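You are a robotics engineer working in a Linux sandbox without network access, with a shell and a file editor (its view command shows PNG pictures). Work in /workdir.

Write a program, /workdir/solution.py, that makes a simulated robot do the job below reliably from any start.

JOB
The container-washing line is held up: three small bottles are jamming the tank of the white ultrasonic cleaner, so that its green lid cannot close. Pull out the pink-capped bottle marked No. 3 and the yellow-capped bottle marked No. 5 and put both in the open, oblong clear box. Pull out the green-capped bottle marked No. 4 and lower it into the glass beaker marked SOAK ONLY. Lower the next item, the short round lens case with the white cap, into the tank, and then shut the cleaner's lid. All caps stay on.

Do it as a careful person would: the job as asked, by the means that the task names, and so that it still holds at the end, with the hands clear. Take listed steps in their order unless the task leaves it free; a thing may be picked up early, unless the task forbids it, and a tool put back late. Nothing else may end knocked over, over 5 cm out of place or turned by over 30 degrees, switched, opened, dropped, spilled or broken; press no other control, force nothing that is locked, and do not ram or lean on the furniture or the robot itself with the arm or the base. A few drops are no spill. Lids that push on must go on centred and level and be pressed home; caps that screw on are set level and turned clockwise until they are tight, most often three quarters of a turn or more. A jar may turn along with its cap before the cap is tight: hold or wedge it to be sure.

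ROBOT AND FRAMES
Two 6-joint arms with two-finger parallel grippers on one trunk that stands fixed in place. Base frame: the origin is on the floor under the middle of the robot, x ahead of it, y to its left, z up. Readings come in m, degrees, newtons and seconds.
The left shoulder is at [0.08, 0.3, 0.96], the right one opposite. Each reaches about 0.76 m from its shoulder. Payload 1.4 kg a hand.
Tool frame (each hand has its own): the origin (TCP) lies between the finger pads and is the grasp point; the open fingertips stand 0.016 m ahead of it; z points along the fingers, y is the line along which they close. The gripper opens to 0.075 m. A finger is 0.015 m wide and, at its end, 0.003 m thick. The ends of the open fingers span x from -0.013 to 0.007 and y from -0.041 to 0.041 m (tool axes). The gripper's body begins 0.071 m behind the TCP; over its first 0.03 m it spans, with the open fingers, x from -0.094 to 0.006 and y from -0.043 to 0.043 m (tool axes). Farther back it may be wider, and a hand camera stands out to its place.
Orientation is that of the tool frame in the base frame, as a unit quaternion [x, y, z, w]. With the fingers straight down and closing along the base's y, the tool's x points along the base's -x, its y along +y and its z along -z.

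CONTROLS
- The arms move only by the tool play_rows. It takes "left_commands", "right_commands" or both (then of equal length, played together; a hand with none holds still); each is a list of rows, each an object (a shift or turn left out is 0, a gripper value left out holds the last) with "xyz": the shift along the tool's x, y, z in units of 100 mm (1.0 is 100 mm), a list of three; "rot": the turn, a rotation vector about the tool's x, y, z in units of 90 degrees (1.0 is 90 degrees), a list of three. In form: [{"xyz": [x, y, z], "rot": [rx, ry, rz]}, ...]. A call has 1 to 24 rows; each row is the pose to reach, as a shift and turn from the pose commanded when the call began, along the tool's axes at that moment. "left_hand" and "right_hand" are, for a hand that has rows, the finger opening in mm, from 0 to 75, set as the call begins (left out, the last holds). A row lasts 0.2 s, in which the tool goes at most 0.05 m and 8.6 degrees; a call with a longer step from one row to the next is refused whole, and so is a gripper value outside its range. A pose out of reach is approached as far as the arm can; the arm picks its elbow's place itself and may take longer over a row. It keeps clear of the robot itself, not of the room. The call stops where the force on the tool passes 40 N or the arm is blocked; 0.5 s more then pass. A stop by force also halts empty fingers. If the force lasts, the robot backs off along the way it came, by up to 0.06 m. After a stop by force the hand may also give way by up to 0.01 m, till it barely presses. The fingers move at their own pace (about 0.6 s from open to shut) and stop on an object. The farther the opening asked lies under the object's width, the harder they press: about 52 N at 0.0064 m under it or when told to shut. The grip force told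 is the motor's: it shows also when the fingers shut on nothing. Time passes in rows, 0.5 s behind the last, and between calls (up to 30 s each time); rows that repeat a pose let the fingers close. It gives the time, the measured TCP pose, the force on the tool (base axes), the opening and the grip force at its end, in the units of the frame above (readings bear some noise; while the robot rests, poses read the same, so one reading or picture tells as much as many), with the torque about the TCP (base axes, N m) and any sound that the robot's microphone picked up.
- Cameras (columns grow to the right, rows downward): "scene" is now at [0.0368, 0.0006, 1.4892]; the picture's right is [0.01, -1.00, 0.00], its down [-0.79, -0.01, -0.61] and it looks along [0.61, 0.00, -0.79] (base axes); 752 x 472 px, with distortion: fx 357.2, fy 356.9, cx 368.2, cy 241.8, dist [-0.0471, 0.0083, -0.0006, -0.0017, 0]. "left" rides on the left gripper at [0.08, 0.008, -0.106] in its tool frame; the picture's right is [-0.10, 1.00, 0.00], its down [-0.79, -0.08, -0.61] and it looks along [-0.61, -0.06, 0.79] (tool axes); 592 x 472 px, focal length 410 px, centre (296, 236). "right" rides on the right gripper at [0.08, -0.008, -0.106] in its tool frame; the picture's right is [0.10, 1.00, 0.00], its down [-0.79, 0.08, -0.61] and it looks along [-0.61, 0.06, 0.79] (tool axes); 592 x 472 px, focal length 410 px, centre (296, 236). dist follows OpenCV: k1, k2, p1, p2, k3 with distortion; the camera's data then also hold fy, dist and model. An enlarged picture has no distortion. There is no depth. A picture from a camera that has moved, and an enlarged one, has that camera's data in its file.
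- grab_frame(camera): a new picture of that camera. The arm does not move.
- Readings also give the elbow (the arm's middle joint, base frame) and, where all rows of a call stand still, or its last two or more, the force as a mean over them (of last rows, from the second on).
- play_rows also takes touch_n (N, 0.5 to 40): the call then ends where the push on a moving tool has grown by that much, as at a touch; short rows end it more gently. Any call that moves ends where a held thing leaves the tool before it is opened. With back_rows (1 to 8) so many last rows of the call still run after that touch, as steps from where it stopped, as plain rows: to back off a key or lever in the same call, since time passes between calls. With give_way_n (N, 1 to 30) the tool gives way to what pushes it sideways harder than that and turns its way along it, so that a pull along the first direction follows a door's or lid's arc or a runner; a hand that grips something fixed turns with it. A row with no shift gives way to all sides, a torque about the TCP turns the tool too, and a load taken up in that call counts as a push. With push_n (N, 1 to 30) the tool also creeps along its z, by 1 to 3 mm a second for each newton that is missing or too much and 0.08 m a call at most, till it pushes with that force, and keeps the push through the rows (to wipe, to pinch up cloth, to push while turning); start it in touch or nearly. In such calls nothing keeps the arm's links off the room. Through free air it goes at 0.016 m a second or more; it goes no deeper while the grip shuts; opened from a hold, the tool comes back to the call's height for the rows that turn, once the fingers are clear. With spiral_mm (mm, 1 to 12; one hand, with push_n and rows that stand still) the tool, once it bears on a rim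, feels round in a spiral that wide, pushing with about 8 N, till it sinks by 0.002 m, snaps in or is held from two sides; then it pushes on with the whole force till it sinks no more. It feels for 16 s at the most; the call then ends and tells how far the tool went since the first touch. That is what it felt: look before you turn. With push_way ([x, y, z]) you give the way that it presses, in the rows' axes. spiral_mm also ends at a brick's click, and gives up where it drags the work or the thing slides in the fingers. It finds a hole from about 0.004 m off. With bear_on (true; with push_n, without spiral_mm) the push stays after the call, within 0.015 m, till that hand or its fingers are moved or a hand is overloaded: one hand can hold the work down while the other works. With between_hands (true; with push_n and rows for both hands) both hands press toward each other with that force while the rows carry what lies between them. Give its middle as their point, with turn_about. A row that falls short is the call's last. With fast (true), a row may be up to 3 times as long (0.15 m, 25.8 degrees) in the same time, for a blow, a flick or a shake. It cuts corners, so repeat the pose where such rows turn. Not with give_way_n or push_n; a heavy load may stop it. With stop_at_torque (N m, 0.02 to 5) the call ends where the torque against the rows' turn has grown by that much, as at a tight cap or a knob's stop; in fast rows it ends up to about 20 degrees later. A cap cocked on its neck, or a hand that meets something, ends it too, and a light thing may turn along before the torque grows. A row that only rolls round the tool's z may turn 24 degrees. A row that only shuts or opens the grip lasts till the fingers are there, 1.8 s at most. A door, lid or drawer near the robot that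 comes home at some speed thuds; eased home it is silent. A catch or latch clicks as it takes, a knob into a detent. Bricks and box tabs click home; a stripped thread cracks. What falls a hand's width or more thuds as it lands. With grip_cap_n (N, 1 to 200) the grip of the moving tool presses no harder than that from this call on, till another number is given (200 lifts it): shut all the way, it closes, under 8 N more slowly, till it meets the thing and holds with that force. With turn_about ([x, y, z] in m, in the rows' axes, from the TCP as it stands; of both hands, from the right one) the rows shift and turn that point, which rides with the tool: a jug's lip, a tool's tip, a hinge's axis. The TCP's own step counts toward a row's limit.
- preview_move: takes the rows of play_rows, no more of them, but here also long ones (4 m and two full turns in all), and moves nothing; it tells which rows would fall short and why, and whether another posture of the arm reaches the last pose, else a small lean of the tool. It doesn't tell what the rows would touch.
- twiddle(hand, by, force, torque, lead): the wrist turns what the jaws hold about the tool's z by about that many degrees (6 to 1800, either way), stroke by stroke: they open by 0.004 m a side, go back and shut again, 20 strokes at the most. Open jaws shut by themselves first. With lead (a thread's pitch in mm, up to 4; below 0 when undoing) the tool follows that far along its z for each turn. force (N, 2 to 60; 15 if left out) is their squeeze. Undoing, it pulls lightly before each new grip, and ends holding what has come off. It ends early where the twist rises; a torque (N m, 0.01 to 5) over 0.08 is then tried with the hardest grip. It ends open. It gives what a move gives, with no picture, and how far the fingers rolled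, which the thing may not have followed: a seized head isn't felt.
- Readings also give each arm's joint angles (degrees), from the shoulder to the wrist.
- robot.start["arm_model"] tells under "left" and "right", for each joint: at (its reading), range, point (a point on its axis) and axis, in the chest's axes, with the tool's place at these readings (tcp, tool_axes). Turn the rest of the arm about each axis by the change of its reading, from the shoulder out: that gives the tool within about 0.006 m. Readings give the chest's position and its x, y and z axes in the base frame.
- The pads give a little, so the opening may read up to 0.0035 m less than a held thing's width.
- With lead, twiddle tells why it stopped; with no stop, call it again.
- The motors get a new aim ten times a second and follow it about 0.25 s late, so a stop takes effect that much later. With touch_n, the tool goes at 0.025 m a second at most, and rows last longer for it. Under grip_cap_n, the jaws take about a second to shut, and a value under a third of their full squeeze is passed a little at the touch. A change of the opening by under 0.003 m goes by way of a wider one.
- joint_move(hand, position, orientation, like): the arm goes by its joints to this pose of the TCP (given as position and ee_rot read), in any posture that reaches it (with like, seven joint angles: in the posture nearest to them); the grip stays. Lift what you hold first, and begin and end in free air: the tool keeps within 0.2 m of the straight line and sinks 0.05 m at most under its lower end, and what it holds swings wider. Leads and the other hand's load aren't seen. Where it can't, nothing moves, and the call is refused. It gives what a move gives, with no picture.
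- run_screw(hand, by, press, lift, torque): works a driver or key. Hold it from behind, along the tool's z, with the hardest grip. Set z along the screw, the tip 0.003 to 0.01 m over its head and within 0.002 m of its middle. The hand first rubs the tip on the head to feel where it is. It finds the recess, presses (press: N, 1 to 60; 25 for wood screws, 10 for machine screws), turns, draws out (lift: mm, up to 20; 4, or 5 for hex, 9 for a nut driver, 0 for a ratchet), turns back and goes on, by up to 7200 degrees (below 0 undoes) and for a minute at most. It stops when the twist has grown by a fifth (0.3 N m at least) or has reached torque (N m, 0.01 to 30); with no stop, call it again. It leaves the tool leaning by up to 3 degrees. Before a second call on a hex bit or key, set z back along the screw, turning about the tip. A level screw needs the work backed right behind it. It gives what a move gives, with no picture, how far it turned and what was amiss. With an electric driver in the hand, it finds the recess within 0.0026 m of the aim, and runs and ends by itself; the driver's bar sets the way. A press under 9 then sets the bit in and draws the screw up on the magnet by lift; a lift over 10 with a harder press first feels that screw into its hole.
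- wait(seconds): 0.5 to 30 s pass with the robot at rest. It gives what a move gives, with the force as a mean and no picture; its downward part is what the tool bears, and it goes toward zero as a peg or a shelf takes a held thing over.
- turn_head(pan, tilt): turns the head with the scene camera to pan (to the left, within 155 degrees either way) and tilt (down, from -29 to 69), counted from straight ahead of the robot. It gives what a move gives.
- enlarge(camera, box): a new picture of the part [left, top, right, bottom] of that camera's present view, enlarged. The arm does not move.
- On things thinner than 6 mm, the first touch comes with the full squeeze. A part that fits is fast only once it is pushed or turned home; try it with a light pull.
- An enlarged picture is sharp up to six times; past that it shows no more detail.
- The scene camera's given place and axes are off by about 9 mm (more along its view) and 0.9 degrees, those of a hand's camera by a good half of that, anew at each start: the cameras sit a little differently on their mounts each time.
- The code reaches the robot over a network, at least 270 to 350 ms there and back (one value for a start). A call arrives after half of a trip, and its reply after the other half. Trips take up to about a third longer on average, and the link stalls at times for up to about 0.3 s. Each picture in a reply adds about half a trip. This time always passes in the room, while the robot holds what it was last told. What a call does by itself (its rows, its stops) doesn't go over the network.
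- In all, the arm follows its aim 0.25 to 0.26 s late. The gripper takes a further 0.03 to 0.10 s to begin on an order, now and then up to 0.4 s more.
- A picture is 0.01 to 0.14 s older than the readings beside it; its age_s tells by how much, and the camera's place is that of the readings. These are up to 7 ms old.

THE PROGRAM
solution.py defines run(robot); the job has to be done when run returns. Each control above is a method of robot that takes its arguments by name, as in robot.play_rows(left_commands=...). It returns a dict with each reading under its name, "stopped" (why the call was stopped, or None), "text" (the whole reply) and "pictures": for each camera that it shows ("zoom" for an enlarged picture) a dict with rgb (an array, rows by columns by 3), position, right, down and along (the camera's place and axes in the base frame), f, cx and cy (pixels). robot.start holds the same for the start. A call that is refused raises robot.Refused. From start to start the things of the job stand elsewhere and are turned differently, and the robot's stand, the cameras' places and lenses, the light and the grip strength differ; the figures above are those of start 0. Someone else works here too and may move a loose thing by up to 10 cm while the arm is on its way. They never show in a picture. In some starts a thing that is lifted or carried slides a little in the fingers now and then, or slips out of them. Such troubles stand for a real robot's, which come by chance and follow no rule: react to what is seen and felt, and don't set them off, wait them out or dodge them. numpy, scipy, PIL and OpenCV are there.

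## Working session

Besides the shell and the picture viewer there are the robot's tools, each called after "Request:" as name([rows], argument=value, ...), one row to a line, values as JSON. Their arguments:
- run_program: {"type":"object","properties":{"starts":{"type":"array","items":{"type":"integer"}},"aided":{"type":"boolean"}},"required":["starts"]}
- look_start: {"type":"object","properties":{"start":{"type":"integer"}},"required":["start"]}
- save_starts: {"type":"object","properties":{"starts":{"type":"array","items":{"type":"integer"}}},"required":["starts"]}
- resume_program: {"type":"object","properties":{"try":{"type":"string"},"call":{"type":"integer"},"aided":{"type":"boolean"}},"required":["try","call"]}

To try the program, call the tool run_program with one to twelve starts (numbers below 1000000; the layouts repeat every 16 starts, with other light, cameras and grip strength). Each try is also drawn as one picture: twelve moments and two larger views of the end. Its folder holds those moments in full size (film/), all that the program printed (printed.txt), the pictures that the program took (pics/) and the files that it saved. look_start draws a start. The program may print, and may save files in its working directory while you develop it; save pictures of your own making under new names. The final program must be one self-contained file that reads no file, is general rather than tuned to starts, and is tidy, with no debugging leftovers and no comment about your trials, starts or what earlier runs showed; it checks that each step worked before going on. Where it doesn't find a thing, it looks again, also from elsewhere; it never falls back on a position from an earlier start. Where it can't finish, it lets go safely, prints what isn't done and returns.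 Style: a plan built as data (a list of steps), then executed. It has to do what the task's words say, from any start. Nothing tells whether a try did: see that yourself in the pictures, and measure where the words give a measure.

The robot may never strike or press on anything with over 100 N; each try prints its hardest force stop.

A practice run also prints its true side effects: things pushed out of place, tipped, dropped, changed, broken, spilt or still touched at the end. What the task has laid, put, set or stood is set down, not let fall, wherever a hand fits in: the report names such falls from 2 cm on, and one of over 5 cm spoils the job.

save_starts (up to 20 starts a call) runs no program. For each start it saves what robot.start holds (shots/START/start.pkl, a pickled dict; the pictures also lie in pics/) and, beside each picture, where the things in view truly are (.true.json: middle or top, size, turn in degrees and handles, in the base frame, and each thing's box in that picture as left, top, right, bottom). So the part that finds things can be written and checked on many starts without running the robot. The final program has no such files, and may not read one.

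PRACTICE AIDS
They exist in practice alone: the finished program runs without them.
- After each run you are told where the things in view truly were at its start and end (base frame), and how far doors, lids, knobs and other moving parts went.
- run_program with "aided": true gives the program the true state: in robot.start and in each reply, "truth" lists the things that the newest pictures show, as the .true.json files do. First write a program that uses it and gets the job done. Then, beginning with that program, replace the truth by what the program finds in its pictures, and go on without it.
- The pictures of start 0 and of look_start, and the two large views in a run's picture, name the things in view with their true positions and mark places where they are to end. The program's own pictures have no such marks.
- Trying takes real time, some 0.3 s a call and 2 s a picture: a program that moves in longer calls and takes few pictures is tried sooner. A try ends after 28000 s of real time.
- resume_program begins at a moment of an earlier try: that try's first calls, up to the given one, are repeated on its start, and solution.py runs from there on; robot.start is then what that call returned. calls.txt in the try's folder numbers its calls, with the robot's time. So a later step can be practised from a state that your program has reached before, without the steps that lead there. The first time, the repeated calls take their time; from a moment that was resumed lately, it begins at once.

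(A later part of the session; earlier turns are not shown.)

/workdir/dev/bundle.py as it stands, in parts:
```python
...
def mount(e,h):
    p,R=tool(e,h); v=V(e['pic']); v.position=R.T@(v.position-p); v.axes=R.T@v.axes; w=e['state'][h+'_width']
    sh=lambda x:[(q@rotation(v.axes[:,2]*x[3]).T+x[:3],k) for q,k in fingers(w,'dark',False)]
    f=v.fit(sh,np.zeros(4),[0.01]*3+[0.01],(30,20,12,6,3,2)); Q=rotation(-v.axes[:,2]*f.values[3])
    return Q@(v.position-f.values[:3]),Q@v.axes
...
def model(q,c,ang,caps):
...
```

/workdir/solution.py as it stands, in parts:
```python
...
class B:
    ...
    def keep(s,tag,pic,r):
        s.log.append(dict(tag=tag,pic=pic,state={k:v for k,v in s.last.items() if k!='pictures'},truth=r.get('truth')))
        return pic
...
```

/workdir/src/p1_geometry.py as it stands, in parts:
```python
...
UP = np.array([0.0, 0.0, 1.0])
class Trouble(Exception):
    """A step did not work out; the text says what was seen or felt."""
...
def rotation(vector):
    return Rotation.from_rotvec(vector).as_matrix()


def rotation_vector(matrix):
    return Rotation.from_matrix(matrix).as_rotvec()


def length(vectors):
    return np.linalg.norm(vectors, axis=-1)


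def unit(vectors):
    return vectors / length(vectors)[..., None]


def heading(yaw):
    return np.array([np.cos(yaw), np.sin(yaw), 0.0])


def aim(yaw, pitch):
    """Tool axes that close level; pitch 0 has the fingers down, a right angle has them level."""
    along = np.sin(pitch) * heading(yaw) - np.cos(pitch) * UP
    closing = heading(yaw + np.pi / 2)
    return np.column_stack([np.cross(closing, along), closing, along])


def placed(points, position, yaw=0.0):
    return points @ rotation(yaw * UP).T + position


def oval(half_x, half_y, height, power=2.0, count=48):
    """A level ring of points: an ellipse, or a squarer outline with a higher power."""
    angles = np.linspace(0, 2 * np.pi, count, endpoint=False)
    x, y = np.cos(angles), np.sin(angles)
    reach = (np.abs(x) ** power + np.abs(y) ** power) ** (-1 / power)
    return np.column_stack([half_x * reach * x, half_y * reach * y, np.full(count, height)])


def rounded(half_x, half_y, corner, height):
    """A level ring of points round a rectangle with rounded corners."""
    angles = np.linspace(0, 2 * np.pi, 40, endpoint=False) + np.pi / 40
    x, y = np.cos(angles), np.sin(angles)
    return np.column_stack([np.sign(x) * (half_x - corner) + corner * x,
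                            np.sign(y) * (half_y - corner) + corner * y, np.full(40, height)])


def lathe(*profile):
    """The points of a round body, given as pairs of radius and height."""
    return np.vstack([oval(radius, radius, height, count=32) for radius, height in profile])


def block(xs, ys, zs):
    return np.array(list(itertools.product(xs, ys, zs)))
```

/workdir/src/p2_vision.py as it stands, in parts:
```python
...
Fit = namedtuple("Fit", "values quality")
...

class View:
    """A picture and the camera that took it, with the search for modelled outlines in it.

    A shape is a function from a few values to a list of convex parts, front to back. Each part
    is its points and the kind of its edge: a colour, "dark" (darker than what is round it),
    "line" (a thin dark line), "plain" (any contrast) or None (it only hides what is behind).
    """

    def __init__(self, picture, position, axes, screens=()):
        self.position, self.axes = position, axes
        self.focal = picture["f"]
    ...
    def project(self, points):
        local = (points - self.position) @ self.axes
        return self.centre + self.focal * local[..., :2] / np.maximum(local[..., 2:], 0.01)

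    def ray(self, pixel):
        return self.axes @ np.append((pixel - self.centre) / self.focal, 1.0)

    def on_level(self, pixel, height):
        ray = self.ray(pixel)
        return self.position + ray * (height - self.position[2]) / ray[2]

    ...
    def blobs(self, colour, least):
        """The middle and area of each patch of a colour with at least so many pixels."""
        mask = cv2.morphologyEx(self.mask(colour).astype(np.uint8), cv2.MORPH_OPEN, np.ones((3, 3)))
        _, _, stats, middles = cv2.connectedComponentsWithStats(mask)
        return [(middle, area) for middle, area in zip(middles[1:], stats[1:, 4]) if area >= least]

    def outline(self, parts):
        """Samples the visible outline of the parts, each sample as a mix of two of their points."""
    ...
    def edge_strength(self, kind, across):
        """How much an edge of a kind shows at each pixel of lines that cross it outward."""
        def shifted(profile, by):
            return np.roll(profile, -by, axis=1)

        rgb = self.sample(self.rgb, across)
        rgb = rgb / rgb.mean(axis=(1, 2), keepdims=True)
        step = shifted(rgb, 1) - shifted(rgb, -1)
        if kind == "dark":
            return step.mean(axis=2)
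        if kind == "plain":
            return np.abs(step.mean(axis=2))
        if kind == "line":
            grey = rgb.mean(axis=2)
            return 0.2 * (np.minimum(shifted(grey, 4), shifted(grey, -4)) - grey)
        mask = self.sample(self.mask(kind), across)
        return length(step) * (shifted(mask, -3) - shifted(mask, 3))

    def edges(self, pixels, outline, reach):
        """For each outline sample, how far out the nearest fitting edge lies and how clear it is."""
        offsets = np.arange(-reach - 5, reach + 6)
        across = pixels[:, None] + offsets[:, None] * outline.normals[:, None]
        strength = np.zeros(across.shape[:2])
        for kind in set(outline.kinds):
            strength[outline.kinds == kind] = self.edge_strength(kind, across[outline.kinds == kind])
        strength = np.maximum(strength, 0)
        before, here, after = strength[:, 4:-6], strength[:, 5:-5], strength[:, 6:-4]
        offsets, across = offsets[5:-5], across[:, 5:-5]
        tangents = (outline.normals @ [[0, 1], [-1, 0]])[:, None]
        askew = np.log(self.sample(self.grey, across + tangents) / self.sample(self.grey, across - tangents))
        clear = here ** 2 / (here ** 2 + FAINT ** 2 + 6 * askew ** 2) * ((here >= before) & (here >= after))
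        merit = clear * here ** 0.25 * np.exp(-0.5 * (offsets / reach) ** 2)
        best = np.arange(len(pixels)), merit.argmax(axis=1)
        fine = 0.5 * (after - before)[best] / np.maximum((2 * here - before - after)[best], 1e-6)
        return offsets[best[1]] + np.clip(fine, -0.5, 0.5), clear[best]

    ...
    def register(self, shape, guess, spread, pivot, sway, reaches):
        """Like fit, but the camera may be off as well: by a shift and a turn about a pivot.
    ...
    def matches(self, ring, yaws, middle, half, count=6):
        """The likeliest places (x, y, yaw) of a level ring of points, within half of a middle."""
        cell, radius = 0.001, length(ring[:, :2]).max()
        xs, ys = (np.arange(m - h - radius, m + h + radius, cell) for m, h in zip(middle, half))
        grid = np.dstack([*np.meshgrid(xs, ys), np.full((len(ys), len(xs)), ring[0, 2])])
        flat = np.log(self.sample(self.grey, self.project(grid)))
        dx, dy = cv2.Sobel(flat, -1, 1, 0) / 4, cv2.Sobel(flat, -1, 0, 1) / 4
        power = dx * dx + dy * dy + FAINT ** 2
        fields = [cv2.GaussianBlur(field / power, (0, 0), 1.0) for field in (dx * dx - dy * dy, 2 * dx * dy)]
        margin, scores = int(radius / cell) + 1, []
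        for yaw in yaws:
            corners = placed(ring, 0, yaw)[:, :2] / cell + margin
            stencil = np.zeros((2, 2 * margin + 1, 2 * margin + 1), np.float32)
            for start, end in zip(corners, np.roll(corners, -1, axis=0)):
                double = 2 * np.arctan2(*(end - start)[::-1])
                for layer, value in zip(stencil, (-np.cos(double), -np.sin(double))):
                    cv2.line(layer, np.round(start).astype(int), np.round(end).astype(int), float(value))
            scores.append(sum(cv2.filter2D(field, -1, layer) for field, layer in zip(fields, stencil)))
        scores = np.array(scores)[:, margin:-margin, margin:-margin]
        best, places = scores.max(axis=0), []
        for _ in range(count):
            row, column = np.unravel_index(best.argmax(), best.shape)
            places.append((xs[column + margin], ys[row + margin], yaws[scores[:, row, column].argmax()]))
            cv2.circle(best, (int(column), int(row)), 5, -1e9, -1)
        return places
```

```bash
cd /workdir; python3 - <<'E'
s=open('src/p2_vision.py').read()
s=s.replace("return 0.2 * (np.minimum(shifted(grey, 4), shifted(grey, -4)) - grey)","return np.minimum(shifted(grey, 4), shifted(grey, -4)) - grey - 0.08")
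s=s.replace('''

class View:''','''

def best(fits):
    return max(fits, key=lambda fit: fit.quality, default=Fit(None, 0.0))


class View:''')
s=s.replace("        best = np.arange(len(pixels)), merit.argmax(axis=1)\n        fine = 0.5 * (after - before)[best] / np.maximum((2 * here - before - after)[best], 1e-6)\n        return offsets[best[1]] + np.clip(fine, -0.5, 0.5), clear[best]",
"        peak = np.arange(len(pixels)), merit.argmax(axis=1)\n        fine = 0.5 * (after - before)[peak] / np.maximum((2 * here - before - after)[peak], 1e-6)\n        return offsets[peak[1]] + np.clip(fine, -0.5, 0.5), clear[peak]")
s=s.replace("best, places = scores.max(axis=0), []","top, places = scores.max(axis=0), []").replace("np.unravel_index(best.argmax(), best.shape)","np.unravel_index(top.argmax(), top.shape)").replace("cv2.circle(best,","cv2.circle(top,")
open('src/p2_vision.py','w').write(s)
s=open('src/p1_geometry.py').read()
s=s.replace('''def placed(''','''def turn_onto(start, goal):
    """The shortest turn that takes one direction to another."""
    axis = np.cross(start, goal)
    return rotation(axis * np.arctan2(length(axis), start @ goal) / max(length(axis), 1e-9))


def placed(''')
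s+='''
def between(start, goal, share):
    """The pose that lies a share of the way from one pose to another."""
    return (start[0] + share * (goal[0] - start[0]),
            start[1] @ rotation(share * rotation_vector(start[1].T @ goal[1])))


def distance(start, goal):
    """How far apart two poses are, with a turn counted as a shift at arm's length."""
    return max(length(goal[0] - start[0]), 0.45 * length(rotation_vector(start[1].T @ goal[1])))

'''
open('src/p1_geometry.py','w').write(s)
E
cat > src/p3_things.py <<'E'

# ---------------------------------------------------------------- the things of the job

TABLE = 0.80  # the height of the sideboard's top


class Thing:
    """A rigid thing: how it looks, the room it takes, and where it was last seen.

    The room it takes is a prism round a core rectangle. Its position is the middle of its foot.
    """

    def __init__(self, name, parts, radius, height, core=(0.0, 0.0)):
        self.name, self.parts, self.radius, self.height, self.core = name, parts, radius, height, core
        self.position, self.axes = None, np.eye(3)

    @property
    def yaw(self):
        return np.arctan2(self.axes[1, 0], self.axes[0, 0])

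    def stand(self, x, y, yaw, level=TABLE):
        self.position, self.axes = np.array([x, y, level]), rotation(yaw * UP)

    def look(self, position, axes):
        return [(points @ axes.T + position, kind) for points, kind in self.parts]

    def standing(self, values, level=TABLE):
        return self.look(np.array([values[0], values[1], level]), rotation(values[2] * UP))

    def around(self, points):
        """How far points lie beside the core, and how far above the foot."""
        local = (points - self.position) @ self.axes
        return length(np.maximum(np.abs(local[..., :2]) - self.core, 0)), local[..., 2]

    def gap(self, points):
        beside, above = self.around(points)
        return np.maximum(beside - self.radius, np.maximum(above - self.height, -above))


class Item(Thing):
    """A small round thing with a cap, by which it is held. Its first part is the cap."""

    def __init__(self, name, parts, radius, height, cap_width, grip_height, colour=None):
        super().__init__(name, parts, radius, height)
        self.cap_width, self.grip_height, self.colour = cap_width, grip_height, colour
        self.cap_middle = (parts[0][0][:, 2].min() + height) / 2
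        self.sides = np.vstack([oval(radius, radius, share * height, count=8) for share in (0, 0.3, 0.6)])

    def point(self, height):
        return self.position + height * self.axes[:, 2]


class Vessel(Thing):
    """An open thing; hollow is its inner radius round the core. Its first part is the rim."""

    def __init__(self, name, parts, radius, height, hollow, floor, core=(0.0, 0.0)):
        super().__init__(name, parts, radius, height, core)
        self.hollow, self.floor = hollow, floor

    def gap(self, points):
        beside, above = self.around(points)
        return np.maximum(super().gap(points), np.minimum(self.hollow - beside, above - self.floor))

    def holds(self, point):
        beside, above = self.around(point)
        return beside < self.hollow and above < self.height

    def spots(self):
        """Places on the floor for an item to stand."""
        if self.core[0] == self.core[1]:
            places = np.vstack([np.zeros(3), oval(0.007, 0.007, 0, count=12)])
        else:
            places = np.outer(np.linspace(-0.032, 0.032, 9), np.eye(3)[np.argmax(self.core)])
        return (places + self.floor * UP) @ self.axes.T + self.position


class Cleaner(Vessel):
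    """The ultrasonic cleaner, its x pointing to its back, with a lid that turns about a hinge there."""

    HINGE = np.array([0.068, 0.0, 0.122])
    OPENING = oval(0.0479, 0.0815, 0.1176, 4.6)
    PANEL = block([-0.0718, -0.0708], [-0.0608, 0.0608], [0.0323, 0.0765])
    LID = np.vstack([oval(0.0632, 0.1076, -0.0021, 4.6), oval(0.0616, 0.106, 0.0039, 4.6)]) - [0.0678, 0, 0]
    TAB = block([-0.1464, -0.125], [-0.0218, 0.0218], [0.0002, 0.0027])
    TAB_WIDTH = 0.0436

    def __init__(self):
        super().__init__("cleaner", [], 0.054, 0.118, hollow=0.03, floor=0.062, core=(0.018, 0.0515))
        self.lid = np.pi / 2

    def on_lid(self, points, angle):
        return points @ rotation([0, angle, 0]).T + self.HINGE

    def look(self, position, axes, lid=None):
        angle = self.lid if lid is None else lid
        parts = [(self.on_lid(self.LID, angle), "teal"), (self.on_lid(self.TAB, angle), "teal"),
                 (self.OPENING, "dark"), (self.PANEL, "teal")]
        return [(points @ axes.T + position, kind) for points, kind in parts]

    def with_lid(self, values):
        return self.look(np.array([values[0], values[1], TABLE]), rotation(values[2] * UP), values[3])

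    def pinch_point(self, angle):
        return self.axes @ self.on_lid(np.array([-0.141, 0.0, 0.0015]), angle) + self.position

    def gap(self, points):
        local = ((points - self.position) @ self.axes - self.HINGE) @ rotation([0, self.lid, 0])
        to_lid = (np.abs(local - [-0.073, 0, 0]) - [0.073, 0.108, 0.004]).max(axis=-1)
        return np.minimum(super().gap(points), to_lid)


def bottle(colour):
    cap = lathe((0.0127, 0.0621), (0.0127, 0.0835), (0.0117, 0.0845))
    body = lathe((0.0145, 0.0), (0.017, 0.003), (0.017, 0.051), (0.015, 0.056), (0.011, 0.06))
    return Item(f"{colour}-capped bottle", [(cap, colour), (body, "plain")], 0.017, 0.0845, 0.0254, 0.0785, colour)


def lens_case():
    cap = lathe((0.0187, 0.027), (0.0187, 0.038), (0.0177, 0.039))
    body = lathe((0.0152, 0.0), (0.0162, 0.002), (0.0162, 0.027))
    return Item("lens case", [(cap, "plain"), (body, "plain")], 0.019, 0.039, 0.0368, 0.034)


def clear_box():
    rim = rounded(0.0811, 0.0453, 0.0263, 0.0605)
    body = np.vstack([rounded(0.0747, 0.0387, 0.02, 0.058), rounded(0.0707, 0.0352, 0.0184, 0.002)])
    return Vessel("clear box", [(rim, "plain"), (body, "dark")], 0.027, 0.061, 0.017, 0.004, core=(0.055, 0.019))


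def beaker():
    return Vessel("beaker", [(oval(0.0347, 0.0347, 0.094), "line")], 0.037, 0.095, 0.0325, 0.004)

E
cat > src/p4_arm.py <<'E'

# ---------------------------------------------------------------- the robot

FAST, SLOW = 0.028, 0.008  # the longest step of a row
FULL_STRETCH = 0.507  # from shoulder to wrist, with the elbow still a little bent
SLACK = np.radians([0.2, 0.87, 0.7, 0.55, 0.12, 0.0])  # how far friction keeps each joint behind its aim
SAG = np.radians([0.0, 0.0, 0.35, -0.2, 0.0, 0.0])  # a first guess of how far each joint hangs off its aim
LEVER = np.array([0.55, 0.55, 0.42, 0.24, 0.2, 1.0])  # how far the tool goes for a radian of each joint

# A finger's corners in the tool frame, y counted from its pad: the tip, then the root.
FINGER_TIP = np.array([[0.007, 0, 0.016], [0.007, 0.0022, 0.016], [-0.0053, 0, 0.016], [-0.0053, 0.0022, 0.016],
                       [0.007, 0.007, -0.011], [0.007, 0, -0.011], [-0.0264, 0, -0.011]])
FINGER_ROOT = np.vstack([FINGER_TIP[4:], [[0.007, 0.024, -0.052], [0.007, 0, -0.07], [-0.06, 0, -0.055]]])
PALM = block([-0.094, -0.044, 0.006], [-0.045, 0, 0.045], [-0.071, -0.1, -0.15])
STALK = block([0.02, 0.04, 0.06, 0.078, 0.1], [-0.02, 0.02], [-0.104, -0.132])


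def fingers(part, opening):
    return [(part + [0, opening / 2, 0]) * [1, side, 1] for side in (-1, 1)]


def hand_points(opening):
    """Points all over the hand, in the tool frame."""
    edges = [np.linspace(start, end, 6) for start, end in
             ((FINGER_TIP[0], FINGER_ROOT[4]), (FINGER_TIP[1], FINGER_TIP[4]),
              (FINGER_TIP[4], FINGER_ROOT[3]), (FINGER_TIP[2], FINGER_ROOT[5]))]
    return np.vstack([*fingers(np.vstack(edges), opening), PALM, STALK])


class Link:
    """The robot, with its latest readings."""

    def __init__(self, robot):
        self.robot, self.readings = robot, dict(robot.start)

    def call(self, control, **arguments):
        try:
            reply = getattr(self.robot, control)(**arguments)
        except self.robot.Refused as refusal:
            raise Trouble(f"{control} was refused: {refusal}") from refusal
        self.readings.update(reply)
        return reply


def camera_of(picture):
    return np.array(picture["position"]), np.column_stack([picture["right"], picture["down"], picture["along"]])


class Chain:
    """An arm's kinematics."""

    def __init__(self, model, chest):
        self.joints = [index for index, (low, high) in enumerate(model["range"]) if high > low]
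        self.rest = np.radians(model["at"])[self.joints]
        self.limits = np.radians(model["range"])[self.joints].T
        self.points = np.array(model["point"])[self.joints] + chest
        self.axes = unit(np.array(model["axis"])[self.joints])
        self.tool = np.array(model["tcp"]) + chest, Rotation.from_matrix(np.transpose(model["tool_axes"])).as_matrix()

    def forward(self, angles):
        """The tool's position and axes, and a point on each joint's axis with that axis."""
        turn, shift, points, axes = np.eye(3), np.zeros(3), [], []
        for point, axis, step in zip(self.points, self.axes, rotation(self.axes * (angles - self.rest)[:, None])):
            points.append(turn @ point + shift)
            axes.append(turn @ axis)
            turn, shift = turn @ step, turn @ (point - step @ point) + shift
        return turn @ self.tool[0] + shift, turn @ self.tool[1], np.array(points), np.array(axes)

    def solve(self, position, axes, angles):
        """The joint angles for a pose, near the given ones, or None."""
        for _ in range(50):
            now, now_axes, points, joint_axes = self.forward(angles)
            error = np.append(position - now, 0.3 * rotation_vector(axes @ now_axes.T))
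            if length(error) < 1e-4:
                return angles
            slopes = np.vstack([np.cross(joint_axes, now - points).T, 0.3 * joint_axes.T])
            step = slopes.T @ np.linalg.solve(slopes @ slopes.T + 1e-5 * np.eye(6), error)
            angles = np.clip(angles + step * min(1, 0.4 / np.abs(step).max()), *self.limits)
        return None

    def outward(self, position):
        return unit((position - self.points[0]) * [1, 1, 0])

    def stretch(self, position, axes):
        """The distance from the shoulder to the wrist's first joint."""
        wrist = position + axes @ [-0.0444, 0, -0.166]
        outward = self.outward(wrist)
        along = unit(outward * (axes[:, 2] @ outward) + UP * axes[2, 2])
        shoulder = np.append(self.points[0, :2], self.points[1, 2]) + 0.02 * outward
        return length(wrist - 0.074 * along - shoulder)


class Arm:
    """An arm with its gripper and camera.

    Its poses are in the frame of the scene: offset and twist, learnt from the hand's pictures,
    lead from the motors' readings to where the tool really is.
    """

    def __init__(self, link, side):
        self.link, self.side = link, side
        self.chain = Chain(link.readings["arm_model"][side], np.array(link.readings["chest position"]))
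        self.offset, self.twist, self.sighted = np.zeros(3), np.eye(3), False
        self.aimed, self.sag = self.angles(), SAG.copy()
        self.mount = None  # the camera's position and axes in the tool frame
        self.load = None  # the held item
        self.hold = None  # its position and axes in the tool frame

    @property
    def width(self):
        return self.link.readings[f"{self.side}_width"]

    def reading(self):
        return (np.array(self.link.readings[f"{self.side}_position"]),
                Rotation.from_quat(self.link.readings[f"{self.side}_ee_rot"]).as_matrix())

    def angles(self):
        rough = np.radians(self.link.readings[f"{self.side}_joint angles"])[self.chain.joints]
        exact = self.chain.solve(*self.reading(), rough)
        return rough if exact is None else exact

    def pose(self):
        position, axes = self.reading()
        return position + self.offset, axes @ self.twist

    def as_read(self, position, axes):
        return position - self.offset, axes @ self.twist.T

    def bearing(self, position):
        outward = self.chain.outward(position)
        return np.arctan2(outward[1], outward[0])

    def reaches(self, position, axes, spare=0.0):
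        return 0.15 < self.chain.stretch(*self.as_read(position, axes)) < FULL_STRETCH - spare

    def within_reach(self, position, axes):
        """These axes, with the fingers raised as far as it takes to reach the position."""
        across = np.cross(self.chain.outward(position), UP)
        for raised in np.radians(np.arange(0, 60, 0.25)):
            if self.reaches(position, rotation(raised * across) @ axes):
                return rotation(raised * across) @ axes
        raise Trouble(f"the {self.side} arm does not reach {np.round(position, 2)}")

    def points(self, opening=None):
        """Points all over the hand and what it holds, in the tool frame."""
        hand = hand_points(self.width if opening is None else opening)
        return hand if self.load is None else np.vstack([hand, self.load.sides @ self.hold[1].T + self.hold[0]])

    def joint_path(self, way, pace):
        """Joint angles for each row of a way through poses, easing in and out."""
        poses = [self.pose(), *way]
        marks = np.cumsum([0] + [distance(*pair) + 1e-9 for pair in itertools.pairwise(poses)])
        count = int(np.ceil(marks[-1] / pace * np.pi / 2))
        path = [self.angles()]
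        for mark in marks[-1] * (1 - np.cos(np.pi * np.arange(1, count + 1) / count)) / 2:
            leg = min(np.searchsorted(marks, mark), len(way)) - 1
            position, axes = between(poses[leg], poses[leg + 1], (mark - marks[leg]) / (marks[leg + 1] - marks[leg]))
            path.append(self.chain.solve(*self.as_read(position, self.within_reach(position, axes)), path[-1]))
            if path[-1] is None:
                raise Trouble(f"the {self.side} arm cannot take the pose at {np.round(position, 2)}")
        return path

    def follow(self, way, pace):
        """Moves through poses; each joint is aimed ahead by the slack that friction gives it."""
        path = self.joint_path(way, pace)
        at, sense, aims = path[0], np.zeros(6), [self.aimed]
        for angles in path[1:]:
            moving = np.abs(angles - at) * LEVER > 0.0006
            sense, at = np.where(moving, np.sign(angles - at), sense), np.where(moving, angles, at)
            ahead = np.where(moving, angles + sense * SLACK - self.sag, aims[-1])
            step = distance(self.chain.forward(aims[-1]), self.chain.forward(ahead))
            aims += list(np.linspace(aims[-1], ahead, int(step / 0.045) + 2)[1:])
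        aims.append(aims[-1])
        for first in range(1, len(aims), 24):
            self.play(aims[first:first + 24])
        swung = np.abs(path[-1] - path[max(0, len(path) - 8)]) > np.radians(0.5)
        if length(self.pose()[0] - way[-1][0]) < 0.012:
            self.sag += 0.25 * swung * (self.angles() - self.aimed + sense * SLACK - self.sag)

    def play(self, aims):
        start, start_axes = self.chain.forward(self.aimed)[:2]
        rows = [{"xyz": (10 * (position - start) @ start_axes).tolist(),
                 "rot": (rotation_vector(start_axes.T @ axes) / (np.pi / 2)).tolist()}
                for position, axes, _, _ in map(self.chain.forward, aims)]
        stopped = self.link.call("play_rows", **{f"{self.side}_commands": rows})["stopped"]
        self.aimed = self.angles() if stopped else aims[-1]
        if stopped:
            raise Trouble(f"the {self.side} arm {stopped}")

    def go(self, position, axes, pace=SLOW, via=(), within=None):
        """Moves to a pose and, if asked, corrects till the tool is within that distance of it."""
        self.follow([*via, (position, axes)], pace)
        for _ in range(3):
            if within and length(self.pose()[0] - position) > within:
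                self.follow([(position, axes)], SLOW)

    def set_fingers(self, opening, force=200):
        self.link.call("play_rows", grip_cap_n=force, **{f"{self.side}_commands": [{"xyz": [0, 0, 0]}] * 6,
                                                         f"{self.side}_hand": round(1000 * opening, 1)})

    def calibrate(self, picture):
        """Finds how the camera sits on the hand from where the fingertips show; True if they do."""
        (position, axes), (camera, camera_axes) = self.reading(), camera_of(picture)
        view = View(picture, (camera - position) @ axes, axes.T @ camera_axes)
        tips = [(points, "dark") for points in fingers(FINGER_TIP, self.width)]
        fit = best(view.register(lambda _: tips, [0, side, 0, 0, 0, 0], [], np.zeros(3), [0.01] * 3 + [0.007] * 3,
                                 (30, 20, 12, 6, 3, 2)) for side in (-0.006, 0, 0.006))
        turn = rotation(fit.values[3:])
        self.mount = turn @ view.position + fit.values[:3], turn @ view.axes
        return fit.quality > 0.45

    def picture(self):
        return self.link.call("grab_frame", camera=self.side)["pictures"][self.side]

    def view(self):
        picture = self.picture()
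        position, axes = self.pose()
        screens = [*fingers(FINGER_TIP, self.width), *fingers(FINGER_ROOT, self.width), PALM[PALM[:, 2] > -0.11]]
        return View(picture, position + axes @ self.mount[0], axes @ self.mount[1],
                    [points @ axes.T + position for points in screens])

    def correct(self, change):
        """Takes over that the tool lies elsewhere than believed, by a shift and a turn about its point."""
        axes = self.pose()[1]
        self.offset = self.offset + change[:3]
        self.twist = self.twist @ axes.T @ rotation(change[3:6]) @ axes
        self.sighted = True

    def take_up(self, item):
        position, axes = self.pose()
        self.load, self.hold = item, ((item.position - position) @ axes, axes.T @ item.axes)

    def load_pose(self):
        position, axes = self.pose()
        return position + axes @ self.hold[0], axes @ self.hold[1]

E
cat > src/p5_scene.py <<'E'

# ---------------------------------------------------------------- what is where

HEAD_POSES = [(0, 52), (12, 46), (-12, 57)]  # pan and tilt: the usual one, then others to look again from
ROOM = 0.02  # a gap under this counts as crowded


class Scene:
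    """Finds the things with the head's camera and knows how much room they leave."""

    def __init__(self, link, arms):
        self.link, self.arms = link, arms
        self.cleaner = Cleaner()
        self.things = {"cleaner": self.cleaner, "box": clear_box(), "beaker": beaker(), "case": lens_case(),
                       "pink": bottle("pink"), "yellow": bottle("yellow"), "green": bottle("green"),
                       "timer": Thing("timer", [], 0.034, 0.062)}
        self.shift, self.turn = np.zeros(3), np.eye(3)  # what is wrong with the camera's given pose
        self.head, self.wide = None, None

    def turn_head(self, head):
        if head != self.head:
            self.link.call("turn_head", pan=head[0], tilt=head[1])
            picture = self.link.call("grab_frame", camera="scene")["pictures"]["scene"]
            self.head, self.wide = head, View(picture, *camera_of(picture))

    def view(self, point, width=0.6):
        """An enlarged picture of so wide a stretch round a point."""
        wide = self.wide
        half = wide.size / wide.size[0] * wide.focal * width / 2 / ((point - wide.position) @ wide.axes[:, 2])
        middle = np.clip(wide.project(point), half, wide.size - half)
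        box = [int(round(edge)) for edge in (*(middle - half), *(middle + half))]
        picture = self.link.call("enlarge", camera="scene", box=box)["pictures"]["zoom"]
        position, axes = camera_of(picture)
        return View(picture, position + self.shift, self.turn @ axes, self.screens())

    def screens(self):
        """The parts of the robot that may hide things."""
        parts = []
        for arm in self.arms:
            position, axes = arm.pose()
            hand = [np.vstack(fingers(np.vstack([FINGER_TIP, FINGER_ROOT]), arm.width)), PALM, STALK]
            parts += [points @ axes.T + position for points in hand]
            joints = arm.chain.forward(arm.angles())[2] + arm.offset
            parts += [(joints[index:index + 2, None] + block(*[[-0.035, 0.035]] * 3)).reshape(-1, 3) for index in (2, 3)]
        return parts

    def seen(self, *but):
        """The things that have been found and are not in a hand."""
        held = [arm.load for arm in self.arms]
        return [thing for thing in self.things.values()
                if thing.position is not None and thing not in held and thing not in but]

    def vessel_at(self, point):
        return next((thing for thing in self.seen() if isinstance(thing, Vessel) and thing.holds(point)), None)

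    def gaps(self, points, *but):
        return np.array([thing.gap(points).min() for thing in self.seen(*but)] + [points[:, 2].min() - TABLE])

    def crowding(self, points, *but):
        """Zero where points keep their distance from the things, and one for each that they touch."""
        along_wall = ((points[:, 0] - self.cleaner.position[0] > 0.04) & (points[:, 2] > TABLE + 0.2)).any()
        return np.sum(np.maximum(1 - self.gaps(points, *but) / ROOM, 0) ** 2) + 0.1 * along_wall

    def tiles(self, thing):
        """The middles of the stretches to search: where a thing was last, then all along the table."""
        along = [self.cleaner.position + [-0.05, side, 0] for side in (0, 0.33, -0.3)]
        return along if thing.position is None else [thing.position, *along]

    def find(self, thing):
        """Looks for a thing and takes down where it is; True if it was found."""
        if thing is self.cleaner:
            return self.find_cleaner()
        if isinstance(thing, Vessel):
            return self.is_still_there(thing) or self.find_vessel(thing)
        return self.find_item(thing)

    def calibrate(self):
        """Finds the cleaner, and from its known size how high and how level the camera really is."""
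        patches = self.wide.blobs("teal", 200)
        if not patches:
            return False
        lid = self.wide.on_level(max(patches, key=lambda patch: patch[1])[0], TABLE + 0.19)
        middle = lid - [0.066, 0, 0.08]
        view = self.view(middle)
        places = view.matches(Cleaner.OPENING + TABLE * UP, np.radians(np.arange(-36, 37, 6)), middle[:2], (0.06, 0.06))
        fit = best(view.register(self.cleaner.with_lid, [0] * 6 + [*place, np.pi / 2], [0.1, 0.1, 0.3, 0.3],
                                 view.position, [0.01] * 6, (20, 12, 8, 5, 3, 2)) for place in places)
        if fit.quality < 0.5:
            return False
        self.shift, self.turn = self.shift + fit.values[:3], rotation(fit.values[3:6]) @ self.turn
        self.cleaner.stand(*fit.values[6:9])
        self.cleaner.lid = fit.values[9]
        return True

    def find_cleaner(self):
        cleaner = self.cleaner
        view = self.view(cleaner.position + 0.13 * UP)
        fit = best(view.fit(cleaner.with_lid, [*cleaner.position[:2], cleaner.yaw, lid], [0.01, 0.01, 0.05, 0.2],
                            (20, 12, 6, 3, 2)) for lid in [cleaner.lid, *np.radians([0, 15, 35, 55, 75, 90, 103])])
        if fit.quality < 0.45:
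            return False
        cleaner.stand(*fit.values[:3])
        cleaner.lid = fit.values[3]
        return True

    def is_still_there(self, vessel):
        if vessel.position is None:
            return False
        view = self.view(vessel.position + 0.05 * UP, 0.5)
        fit = view.fit(vessel.standing, [*vessel.position[:2], vessel.yaw], [0.003, 0.003, 0.03], (4, 3, 2))
        if fit.quality < 0.5:
            return False
        vessel.stand(*fit.values)
        return True

    def find_vessel(self, vessel):
        rim = vessel.parts[0][0] + TABLE * UP
        yaws = np.radians(np.arange(0, 180, 4)) if any(vessel.core) else [0.0]
        fits = []
        for middle in self.tiles(vessel):
            view = self.view(middle + 0.05 * UP)
            fits += [view.fit(vessel.standing, place, [0.01, 0.01, 0.1], (5, 3, 2))
                     for place in view.matches(rim, yaws, middle[:2], (0.19, 0.2))
                     if self.cleaner.around(np.array([*place[:2], TABLE]))[0] > self.cleaner.radius + 0.02]
            if best(fits).quality > 0.6:
                break
        if best(fits).quality < 0.45:
            return False
        vessel.stand(*best(fits).values)
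        return True

    def find_item(self, item):
        fits = []
        for middle in self.tiles(item):
            view = self.view(np.append(middle[:2], middle[2] + 0.04))
            for level in (TABLE, TABLE + self.cleaner.floor):
                if item.colour:
                    places = [view.on_level(pixel, level + item.cap_middle) for pixel, _ in view.blobs(item.colour, 150)]
                else:
                    places = view.matches(oval(item.radius, item.radius, level + item.height), [0.0], middle[:2], (0.19, 0.2))
                for x, y, _ in places:
                    vessel = self.vessel_at(np.array([x, y, level + 0.01]))
                    foot = np.array([x, y, TABLE + (vessel.floor if vessel else 0.0)])
                    if abs(foot[2] - level) < 0.01 and self.gaps(foot[None] + 0.02 * UP, item).min() > 0.005:
                        parts = item.parts[:1] if item.colour or vessel else item.parts
                        fit = view.fit(lambda values: [(points + [*values, foot[2]], kind) for points, kind in parts],
                                       foot[:2], [0.01, 0.01], (5, 3, 2))
                        fits.append(Fit(np.append(fit.values, foot[2]), fit.quality))
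            if best(fits).quality > 0.62:
                break
        if best(fits).quality < 0.5:
            return False
        item.position, item.axes = best(fits).values, np.eye(3)
        return True

    def note_timer(self):
        """The red kitchen timer is tall enough to be in the way of the hand's camera."""
        timer = self.things["timer"]
        for pixel, _ in self.wide.blobs("red", 150):
            x, y, _ = self.wide.position + self.shift + self.turn @ (self.wide.on_level(pixel, TABLE + 0.055) - self.wide.position)
            if abs(x - self.cleaner.position[0]) < 0.25 and abs(y - self.cleaner.position[1]) < 0.55:
                timer.stand(x, y, 0.0)

E
cat > src/p6_job.py <<'E'

# ---------------------------------------------------------------- the work

TRIES = 5
YAWS = np.radians([0, -10, 10, -20, 20, -32, 32, -45, 45])  # of the hand, from the arm's own bearing
Grasp = namedtuple("Grasp", "cost arm axes")
Setting = namedtuple("Setting", "cost position axes")


def cheapest(options):
    return min(options, key=lambda option: option.cost, default=None)


class Worker:
    """Carries out the steps of the plan."""

    def __init__(self, robot):
        self.link = Link(robot)
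        self.arms = [Arm(self.link, side) for side in ("left", "right")]
        self.scene = Scene(self.link, self.arms)
        self.things, self.cleaner = self.scene.things, self.scene.cleaner

    # ---- getting about

    def travel(self, arm, position, axes):
        """Goes up, across and down to a pose, no higher than it takes to clear the things."""
        start, start_axes = arm.pose()
        margin, points = (0.014 if arm.sighted else 0.035), arm.points()
        lowest = max(start[2], position[2])
        for height in np.arange(lowest, max(lowest, TABLE + 0.3) + 0.005, 0.01):
            ends = (np.append(start[:2], height), start_axes), (np.append(position[:2], height), axes)
            poses = [between(*ends, share) for share in np.linspace(0, 1, 15)]
            swept = np.vstack([points @ arm.within_reach(*pose).T + pose[0] for pose in poses])
            if self.scene.gaps(swept).min() > margin:
                break
        arm.go(position, axes, FAST, via=ends)

    def park(self, arm):
        """Takes a hand back beside the table, out of the head camera's way."""
        side = 1 if arm.side == "left" else -1
        position, axes = np.array([0.27, 0.42 * side, TABLE + 0.2]), aim(0.44 * side, 0.44)
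        if length(arm.pose()[0] - position) > 0.04:
            self.travel(arm, position, axes)

    def find(self, thing):
        """Finds a thing, if need be with the hands out of the way and the head turned."""
        if self.scene.find(thing):
            return
        for arm in self.arms:
            self.park(arm)
        for head in HEAD_POSES:
            self.scene.turn_head(head)
            if self.scene.find(thing):
                return
        self.scene.turn_head(HEAD_POSES[0])
        raise Trouble(f"the {thing.name} is not to be seen")

    # ---- choosing how to hold and where to set down

    def settings(self, arm, item, hold, vessel, leans=(0.0,)):
        """The ways to stand an item, held like this, in a vessel."""
        hand = hand_points(item.cap_width + 0.009)
        sides = item.sides[8:] @ hold[1].T + hold[0]
        upright = turn_onto(aim(0, 0.9) @ hold[1][:, 2], UP) @ aim(0, 0.9)
        for spot, yaw, lean in itertools.product(vessel.spots(), YAWS, leans):
            axes = rotation((arm.bearing(spot) + yaw) * UP) @ rotation([0, lean, 0]) @ upright
            position = spot - axes @ hold[0]
            if arm.reaches(position + 0.03 * UP, axes):
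                far_side = (spot - vessel.position) @ arm.chain.outward(spot)
                cost = (self.scene.crowding(hand @ axes.T + position, item)
                        + self.scene.crowding(sides @ axes.T + position, item)
                        + 0.1 * yaw ** 2 + 20 * lean ** 2 - 1.5 * far_side)
                yield Setting(cost, position, axes)

    def grasps(self, item, vessel):
        """The ways to take an item by its cap from which it can be stood in a vessel."""
        position, hand = item.point(item.grip_height), hand_points(self.opening(item))
        hand = np.vstack([hand, hand - [0, 0, 0.04]])
        for arm, pitch in itertools.product(self.arms, np.radians(np.arange(34, 72, 4))):
            options = [Grasp(self.scene.crowding(hand @ axes.T + position, item) + 0.1 * yaw ** 2, arm, axes)
                       for yaw in YAWS for axes in [aim(arm.bearing(position) + yaw, pitch)]
                       if arm.reaches(position, axes, spare=0.003)]
            if options:
                cost, _, axes = cheapest(options)
                hold = (item.position - position) @ axes, axes.T @ item.axes
                setting = cheapest(self.settings(arm, item, hold, vessel))
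                if setting:
                    yield Grasp(cost + setting.cost + 0.5 * (pitch - 0.85) ** 2, arm, axes)

    @staticmethod
    def opening(item):
        return 0.044 if item.colour else 0.06

    # ---- looking with the hand's camera

    def sight_cleaner(self, arm, view, landmark=None, screens=()):
        """Corrects the arm's idea of its pose by the cleaner; a coloured cap gives the first guess."""
        cleaner, pivot = self.cleaner, arm.pose()[0]
        caps = [thing.look(thing.position, thing.axes)[0] for thing in self.scene.seen()
                if isinstance(thing, Item) and thing.colour and cleaner.holds(thing.position)]
        shifts = [np.zeros(3)]
        if landmark is not None and view.blobs(landmark.colour, 300):
            cap = landmark.point(landmark.cap_middle)
            pixel = min(view.blobs(landmark.colour, 300), key=lambda blob: length(blob[0] - view.project(cap)))[0]
            shifts += [cap - view.position - unit(view.ray(pixel)) * (length(cap - view.position) + farther)
                       for farther in (-0.015, 0.0, 0.015)]
        sway = [0.006] * 3 + [0.02] * 3 if arm.sighted else [0.02] * 3 + [0.06] * 3
        fit = best(view.register(lambda lid: [*screens, *caps, *cleaner.look(cleaner.position, cleaner.axes, lid[0])],
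                                 [*shift, 0, 0, 0, cleaner.lid], [0.005], pivot, sway, (30, 20, 12, 6, 3, 2))
                   for shift in shifts)
        if fit.quality < 0.5:
            return False
        arm.correct(fit.values)
        return True

    def sight(self, arm, view, parts, reach, least):
        """Corrects the arm's idea of its position by where a thing shows; True if it does."""
        steps = block(*[[-1, 0, 1]] * 3) * reach
        fit = best(view.register(lambda _: parts, [*step, 0, 0, 0], [], arm.pose()[0], [0.01] * 3 + [0.002] * 3, (10, 6, 3, 2))
                   for step in steps)
        if fit.quality < least:
            return False
        arm.correct(fit.values)
        return True

    def sight_item(self, arm, item, reach):
        parts = item.look(item.position, item.axes)
        if not self.sight(arm, arm.view(), parts[:1] if item.colour else parts, reach, 0.4):
            raise Trouble(f"the {item.name} does not show in front of the fingers")

    def check_hold(self, arm):
        """Checks that the hand still has its item and measures how that sits in the fingers."""
        item, view = arm.load, arm.view()
        position, axes = arm.load_pose()
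        tool, grip = arm.pose()[1], position + item.grip_height * axes[:, 2]

        def slid(values):
            turn = rotation(tool @ [values[3], values[4], values[5]])
            return grip + tool @ values[:3] + turn @ (position - grip), turn @ axes

        fit = best(view.fit(lambda values: item.look(*slid(values)), [0, 0, 0, 0, swing, 0],
                            [0.006, 0.002, 0.006, 0.03, 0.2, 0.03], (16, 10, 6, 3, 2)) for swing in (0, -0.2, 0.2))
        if fit.quality > 0.35:
            item.position, item.axes = slid(fit.values)
            arm.take_up(item)
        return view

    # ---- handling

    def pick(self, item, vessel):
        grasp = cheapest(self.grasps(item, vessel))
        if grasp is None:
            raise Trouble(f"no hand reaches both the {item.name} and the {vessel.name}")
        _, arm, axes = grasp
        for other in self.arms:
            if other is not arm:
                self.park(other)
        if not arm.sighted or self.cleaner.holds(item.position):
            self.meet_cleaner(arm, item, axes)
        arm.set_fingers(self.opening(item))
        grip = item.point(item.grip_height)
        if not self.cleaner.holds(item.position):
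            self.travel(arm, grip - 0.08 * axes[:, 2], axes)
            self.sight_item(arm, item, 0.008)
        arm.go(grip - 0.04 * axes[:, 2], axes, 2 * SLOW, within=0.004)
        self.sight_item(arm, item, 0.004)
        arm.go(grip, axes, within=0.002)
        arm.set_fingers(0.0)
        if abs(arm.width - item.cap_width) > 0.003:
            raise Trouble(f"the fingers closed to {1000 * arm.width:.0f} mm, not on the cap of the {item.name}")
        arm.take_up(item)
        self.check_hold(arm)
        position, axes = arm.pose()
        source = self.scene.vessel_at(item.position + 0.01 * UP)
        rise = (source.height - source.floor if source else 0.02) + 0.016
        arm.go(position + rise * UP, axes, 1.5 * SLOW)
        return arm

    def meet_cleaner(self, arm, item, axes):
        """Brings the hand before the cleaner, where its camera tells where it really is."""
        if not self.cleaner.holds(item.position):
            item, axes = None, aim(arm.bearing(self.cleaner.position), 0.9)
        point = item.point(item.grip_height) if item else self.cleaner.position + 0.135 * UP
        for back in (0.1, 0.13):
            self.travel(arm, point - back * axes[:, 2], axes)
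            if self.sight_cleaner(arm, arm.view(), item if item and item.colour else None):
                return
        raise Trouble(f"the {arm.side} hand's camera does not make out the cleaner")

    def put(self, arm, vessel):
        item = arm.load
        for _ in range(TRIES):
            setting = cheapest(self.settings(arm, item, arm.hold, vessel, np.radians([0, -6, 6, -12, 12])))
            if setting is None:
                raise Trouble(f"the {vessel.name} is out of reach")
            above = (vessel.height - vessel.floor + 0.018) * UP
            self.travel(arm, setting.position + above, setting.axes)
            before = vessel.position, vessel.yaw, arm.hold[0]
            self.find(vessel)
            view = self.check_hold(arm)
            if (length(vessel.position - before[0]) < 0.008 and abs(np.sin(vessel.yaw - before[1])) < 0.15
                    and length(arm.hold[0] - before[2]) < 0.012 and length(arm.pose()[0] - setting.position - above) < 0.03):
                break
        else:
            raise Trouble(f"the {vessel.name} does not stay where it is")
        screens = [(points, None) for points, _ in item.look(*arm.load_pose())]
        if vessel is self.cleaner:
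            self.sight_cleaner(arm, view, screens=screens)
        elif not any(vessel.core):
            self.sight(arm, view, vessel.look(vessel.position, vessel.axes), 0.006, 0.35)
        _, position, axes = cheapest(self.settings(arm, item, arm.hold, vessel, np.radians([0, -6, 6, -12, 12])))
        arm.go(position + above - 0.006 * UP, axes, within=0.003)
        arm.go(position + 0.012 * UP, axes, within=0.003)
        arm.go(position - 0.001 * UP, axes, SLOW / 2)
        self.let_go(arm)

    def let_go(self, arm):
        item = arm.load
        item.position, item.axes = arm.load_pose()
        arm.load = None
        arm.set_fingers(item.cap_width + 0.009)
        position, axes = arm.pose()
        arm.go(position + 0.04 * UP, axes, 1.5 * SLOW)

    def recover(self):
        """Gets the hands free after a trouble."""
        for arm in self.arms:
            if arm.load is not None and arm.width < 0.015:
                arm.load = None
            if arm.load is None:
                arm.set_fingers(min(0.075, max(arm.width + 0.01, 0.04)))
                position, axes = arm.pose()
                if position[0] > 0.33:
                    arm.go(position - 0.04 * axes[:, 2] + 0.02 * UP, axes)
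                self.park(arm)

    # ---- the steps

    def survey(self):
        for arm in self.arms:
            if arm.mount is None:
                found = arm.calibrate(self.link.robot.start["pictures"][arm.side])
                position, axes = arm.pose()
                arm.go(position + 0.1 * UP, axes, FAST)
                if not found and not arm.calibrate(arm.picture()):
                    arm.mount = None
                    raise Trouble(f"the {arm.side} fingertips do not show")
            self.park(arm)
        for head in HEAD_POSES:
            self.scene.turn_head(head)
            if self.scene.calibrate():
                break
        else:
            raise Trouble("the cleaner is not to be seen")
        self.scene.note_timer()
        for name in ("box", "beaker", "pink", "yellow", "green", "case"):
            self.find(self.things[name])

    def bring(self, item, into):
        item, vessel = self.things[item], self.things[into]
        arm = next((arm for arm in self.arms if arm.load is item), None)
        if arm is None:
            self.find(vessel)
            self.find(item)
            if vessel.holds(item.position + 0.005 * UP):
                return
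            arm = self.pick(item, vessel)
        self.put(arm, vessel)
        self.park(arm)
        self.find(item)
        if not vessel.holds(item.position + 0.005 * UP):
            raise Trouble(f"the {item.name} is not in the {vessel.name}")

    def shut_lid(self):
        cleaner = self.cleaner
        self.find(cleaner)
        if cleaner.lid < np.radians(3):
            return
        axes = aim(cleaner.yaw, np.radians(88))
        nip = np.array([0.001, 0.0, 0.01])  # the point between the fingertips that holds the tab
        arm = min(self.arms, key=lambda arm: arm.chain.stretch(cleaner.pinch_point(cleaner.lid), axes))
        for other in self.arms:
            if other is not arm:
                self.park(other)
        arm.set_fingers(0.066)
        position = cleaner.pinch_point(cleaner.lid) - axes @ nip
        self.travel(arm, position - 0.14 * axes[:, 2], axes)
        for back in (0.06, 0.025, 0.0):
            if not self.sight_cleaner(arm, arm.view()):
                raise Trouble("the lid does not show in front of the fingers")
            arm.go(position - back * axes[:, 2], axes, SLOW if back < 0.05 else 2 * SLOW, within=0.0025)
        arm.set_fingers(0.0, force=15)
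        if abs(arm.width - cleaner.TAB_WIDTH) > 0.005:
            raise Trouble(f"the fingers closed to {1000 * arm.width:.0f} mm, not on the lid's tab")
        arc = []
        for angle in np.linspace(cleaner.lid, np.radians(-1), 20)[1:]:
            axes = aim(cleaner.yaw, np.radians(68) + 0.23 * angle)
            arc.append((cleaner.pinch_point(angle) - axes @ nip, axes))
        arm.go(*arc[-1], via=arc[:-1], within=0.004)
        cleaner.lid = 0.0
        arm.set_fingers(0.066)
        position, axes = arm.pose()
        arm.go(position - 0.035 * heading(cleaner.yaw) + 0.01 * UP, axes)
        self.park(arm)
        self.find(cleaner)
        if cleaner.lid > np.radians(3):
            raise Trouble(f"the lid stands open by {np.degrees(cleaner.lid):.0f} degrees")


# ---------------------------------------------------------------- the plan

Step = namedtuple("Step", "words action arguments")

PLAN = [
    Step("find the things on the sideboard", Worker.survey, {}),
    Step("put the pink-capped bottle No. 3 in the clear box", Worker.bring, {"item": "pink", "into": "box"}),
    Step("put the yellow-capped bottle No. 5 in the clear box", Worker.bring, {"item": "yellow", "into": "box"}),
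    Step("lower the green-capped bottle No. 4 into the beaker", Worker.bring, {"item": "green", "into": "beaker"}),
    Step("lower the lens case into the tank", Worker.bring, {"item": "case", "into": "cleaner"}),
    Step("shut the cleaner's lid", Worker.shut_lid, {}),
]


def carry_out(worker, step):
    """Tries a step till its own check passes; False if it never does."""
    for _ in range(TRIES):
        try:
            step.action(worker, **step.arguments)
            return True
        except Trouble as trouble:
            print(f"Trouble ({step.words}): {trouble}")
        try:
            worker.recover()
        except Trouble as trouble:
            print(f"Trouble (freeing the hands): {trouble}")
    return False


def run(robot):
    worker = Worker(robot)
    for index, step in enumerate(PLAN):
        if not carry_out(worker, step):
            print("Not done: " + "; ".join(step.words for step in PLAN[index:]))
            return
    print("The job is done.")
E
cat > dev/debug.py <<'E'


# ================= practice-only instrumentation
import pickle, time, traceback, os, builtins
_LOG=[]; _VIEWS=[]; _TR=[]; _ST={'t':0,'truth':[],'last':{}}
def _say(*a):
    _TR.append('%6.1f '%_ST['t']+' '.join(str(np.round(x,4)) if isinstance(x,(np.ndarray,float)) else str(x) for x in a))
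def print(*a):
    _say('PRINT',*a); builtins.print(*a)
np.set_printoptions(suppress=True,linewidth=200)
_call=Link.call
def _call2(self,control,**kw):
    r=_call(self,control,**kw); _ST['t']=r.get('time',_ST['t']); _ST['link']=self; _ST['n']=_ST.get('n',0)+1
    for l in r['text'].split('\n'):
        if 'heard' in l: _say('SOUND',l)
    if r.get('stopped'): _say('STOP call',_ST['n'],r['text'][:300].replace('\n',' | '))
    if r.get('pictures'):
        _ST['truth']=r.get('truth') or []
        for t in _ST['truth']:
            if t['name'] in('travel box','soaking beaker','lens case','ultrasonic cleaner','kitchen timer'):
                o=_ST['last'].get(t['name'])
                if o and np.linalg.norm(np.subtract(t['centre'],o['centre']))>0.0025 and (t['name']!='lens case' or t['centre'][2]<0.825): _say('TRUE MOVE',t['name'],o['centre'],'->',t['centre'],o.get('yaw'),t.get('yaw'),t.get('tilt'))
                _ST['last'][t['name']]=t
    return r
Link.call=_call2
_init=View.__init__
def _init2(self,picture,position,axes,screens=()):
    _init(self,picture,position,axes,screens); self.n=len(_LOG); self.best=None
    for v in _VIEWS: _flush(v)
    _VIEWS[:]=[self]
    import inspect
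    self.tag='<'.join(f.function for f in inspect.stack()[2:4])
    rd={k:v for k,v in _ST['link'].readings.items() if k not in('pictures','text','truth')} if 'link' in _ST else {}
    _LOG.append(dict(tag=self.tag,pic={k:(cv2.imencode('.png',v)[1] if k=='rgb' else v) for k,v in picture.items()},position=position,axes=axes,screens=list(screens),truth=_ST['truth'],state=rd,call=_ST.get('n',0)))
View.__init__=_init2
_fit=View.fit
def _fit2(self,shape,guess,spread,reaches=(8,5,3,2)):
    f=_fit(self,shape,guess,spread,reaches)
    key=len(f.values)
    if self.best is None: self.best={}
    if key not in self.best or f.quality>self.best[key][0]: self.best[key]=(f.quality,shape(f.values),f.values)
    return f
View.fit=_fit2
def _flush(v):
    im=np.clip(v.rgb-4,0,255).astype(np.uint8); txt=''
    for q,parts,vals in (v.best or {}).values():
        o=v.outline(parts); txt+=' %.2f'%q
        if len(o.kinds):
            px=o.mix@v.project(np.vstack([p for p,_ in parts])); sh,cl=v.edges(px,o,3)
            for p,s,c in zip(px,sh,cl): cv2.circle(im,tuple(int(x) for x in np.round(p)),1,(0,255,0) if abs(s)<1.3 and c>0.4 else (255,0,0),-1)
    cv2.putText(im,f'{v.n} {v.tag}{txt}',(4,16),0,0.6,(255,255,0),2)
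    os.makedirs('ov',exist_ok=True); cv2.imwrite('ov/%03d.jpg'%v.n,im[...,::-1])
def _true(thing,p):
    n={'clear box':'travel box','beaker':'soaking beaker','cleaner':'ultrasonic cleaner','lens case':'lens case'}.get(thing.name,'travel bottle')
    ts=[t for t in _ST['truth'] if t['name']==n]
    if not ts or p is None: return '-'
    h={'travel bottle':0.04,'lens case':0.018}.get(n,thing.height/2)
    mid=p[0]+p[1][:,2]*h; t=min(ts,key=lambda t:np.linalg.norm(t['centre']-mid))
    return 'err %s tilt %s/%.0f'%(np.round((mid-t['centre'])*1000).tolist(),t.get('tilt'),np.degrees(np.arccos(p[1][2,2])))
def _q(): return 'v%d q'%_VIEWS[0].n+','.join('%.2f'%b[0] for b in (_VIEWS[0].best or {}).values()) if _VIEWS else ''
def _wrap(cls,name,after):
    f=getattr(cls,name)
    def g(self,*a,**k):
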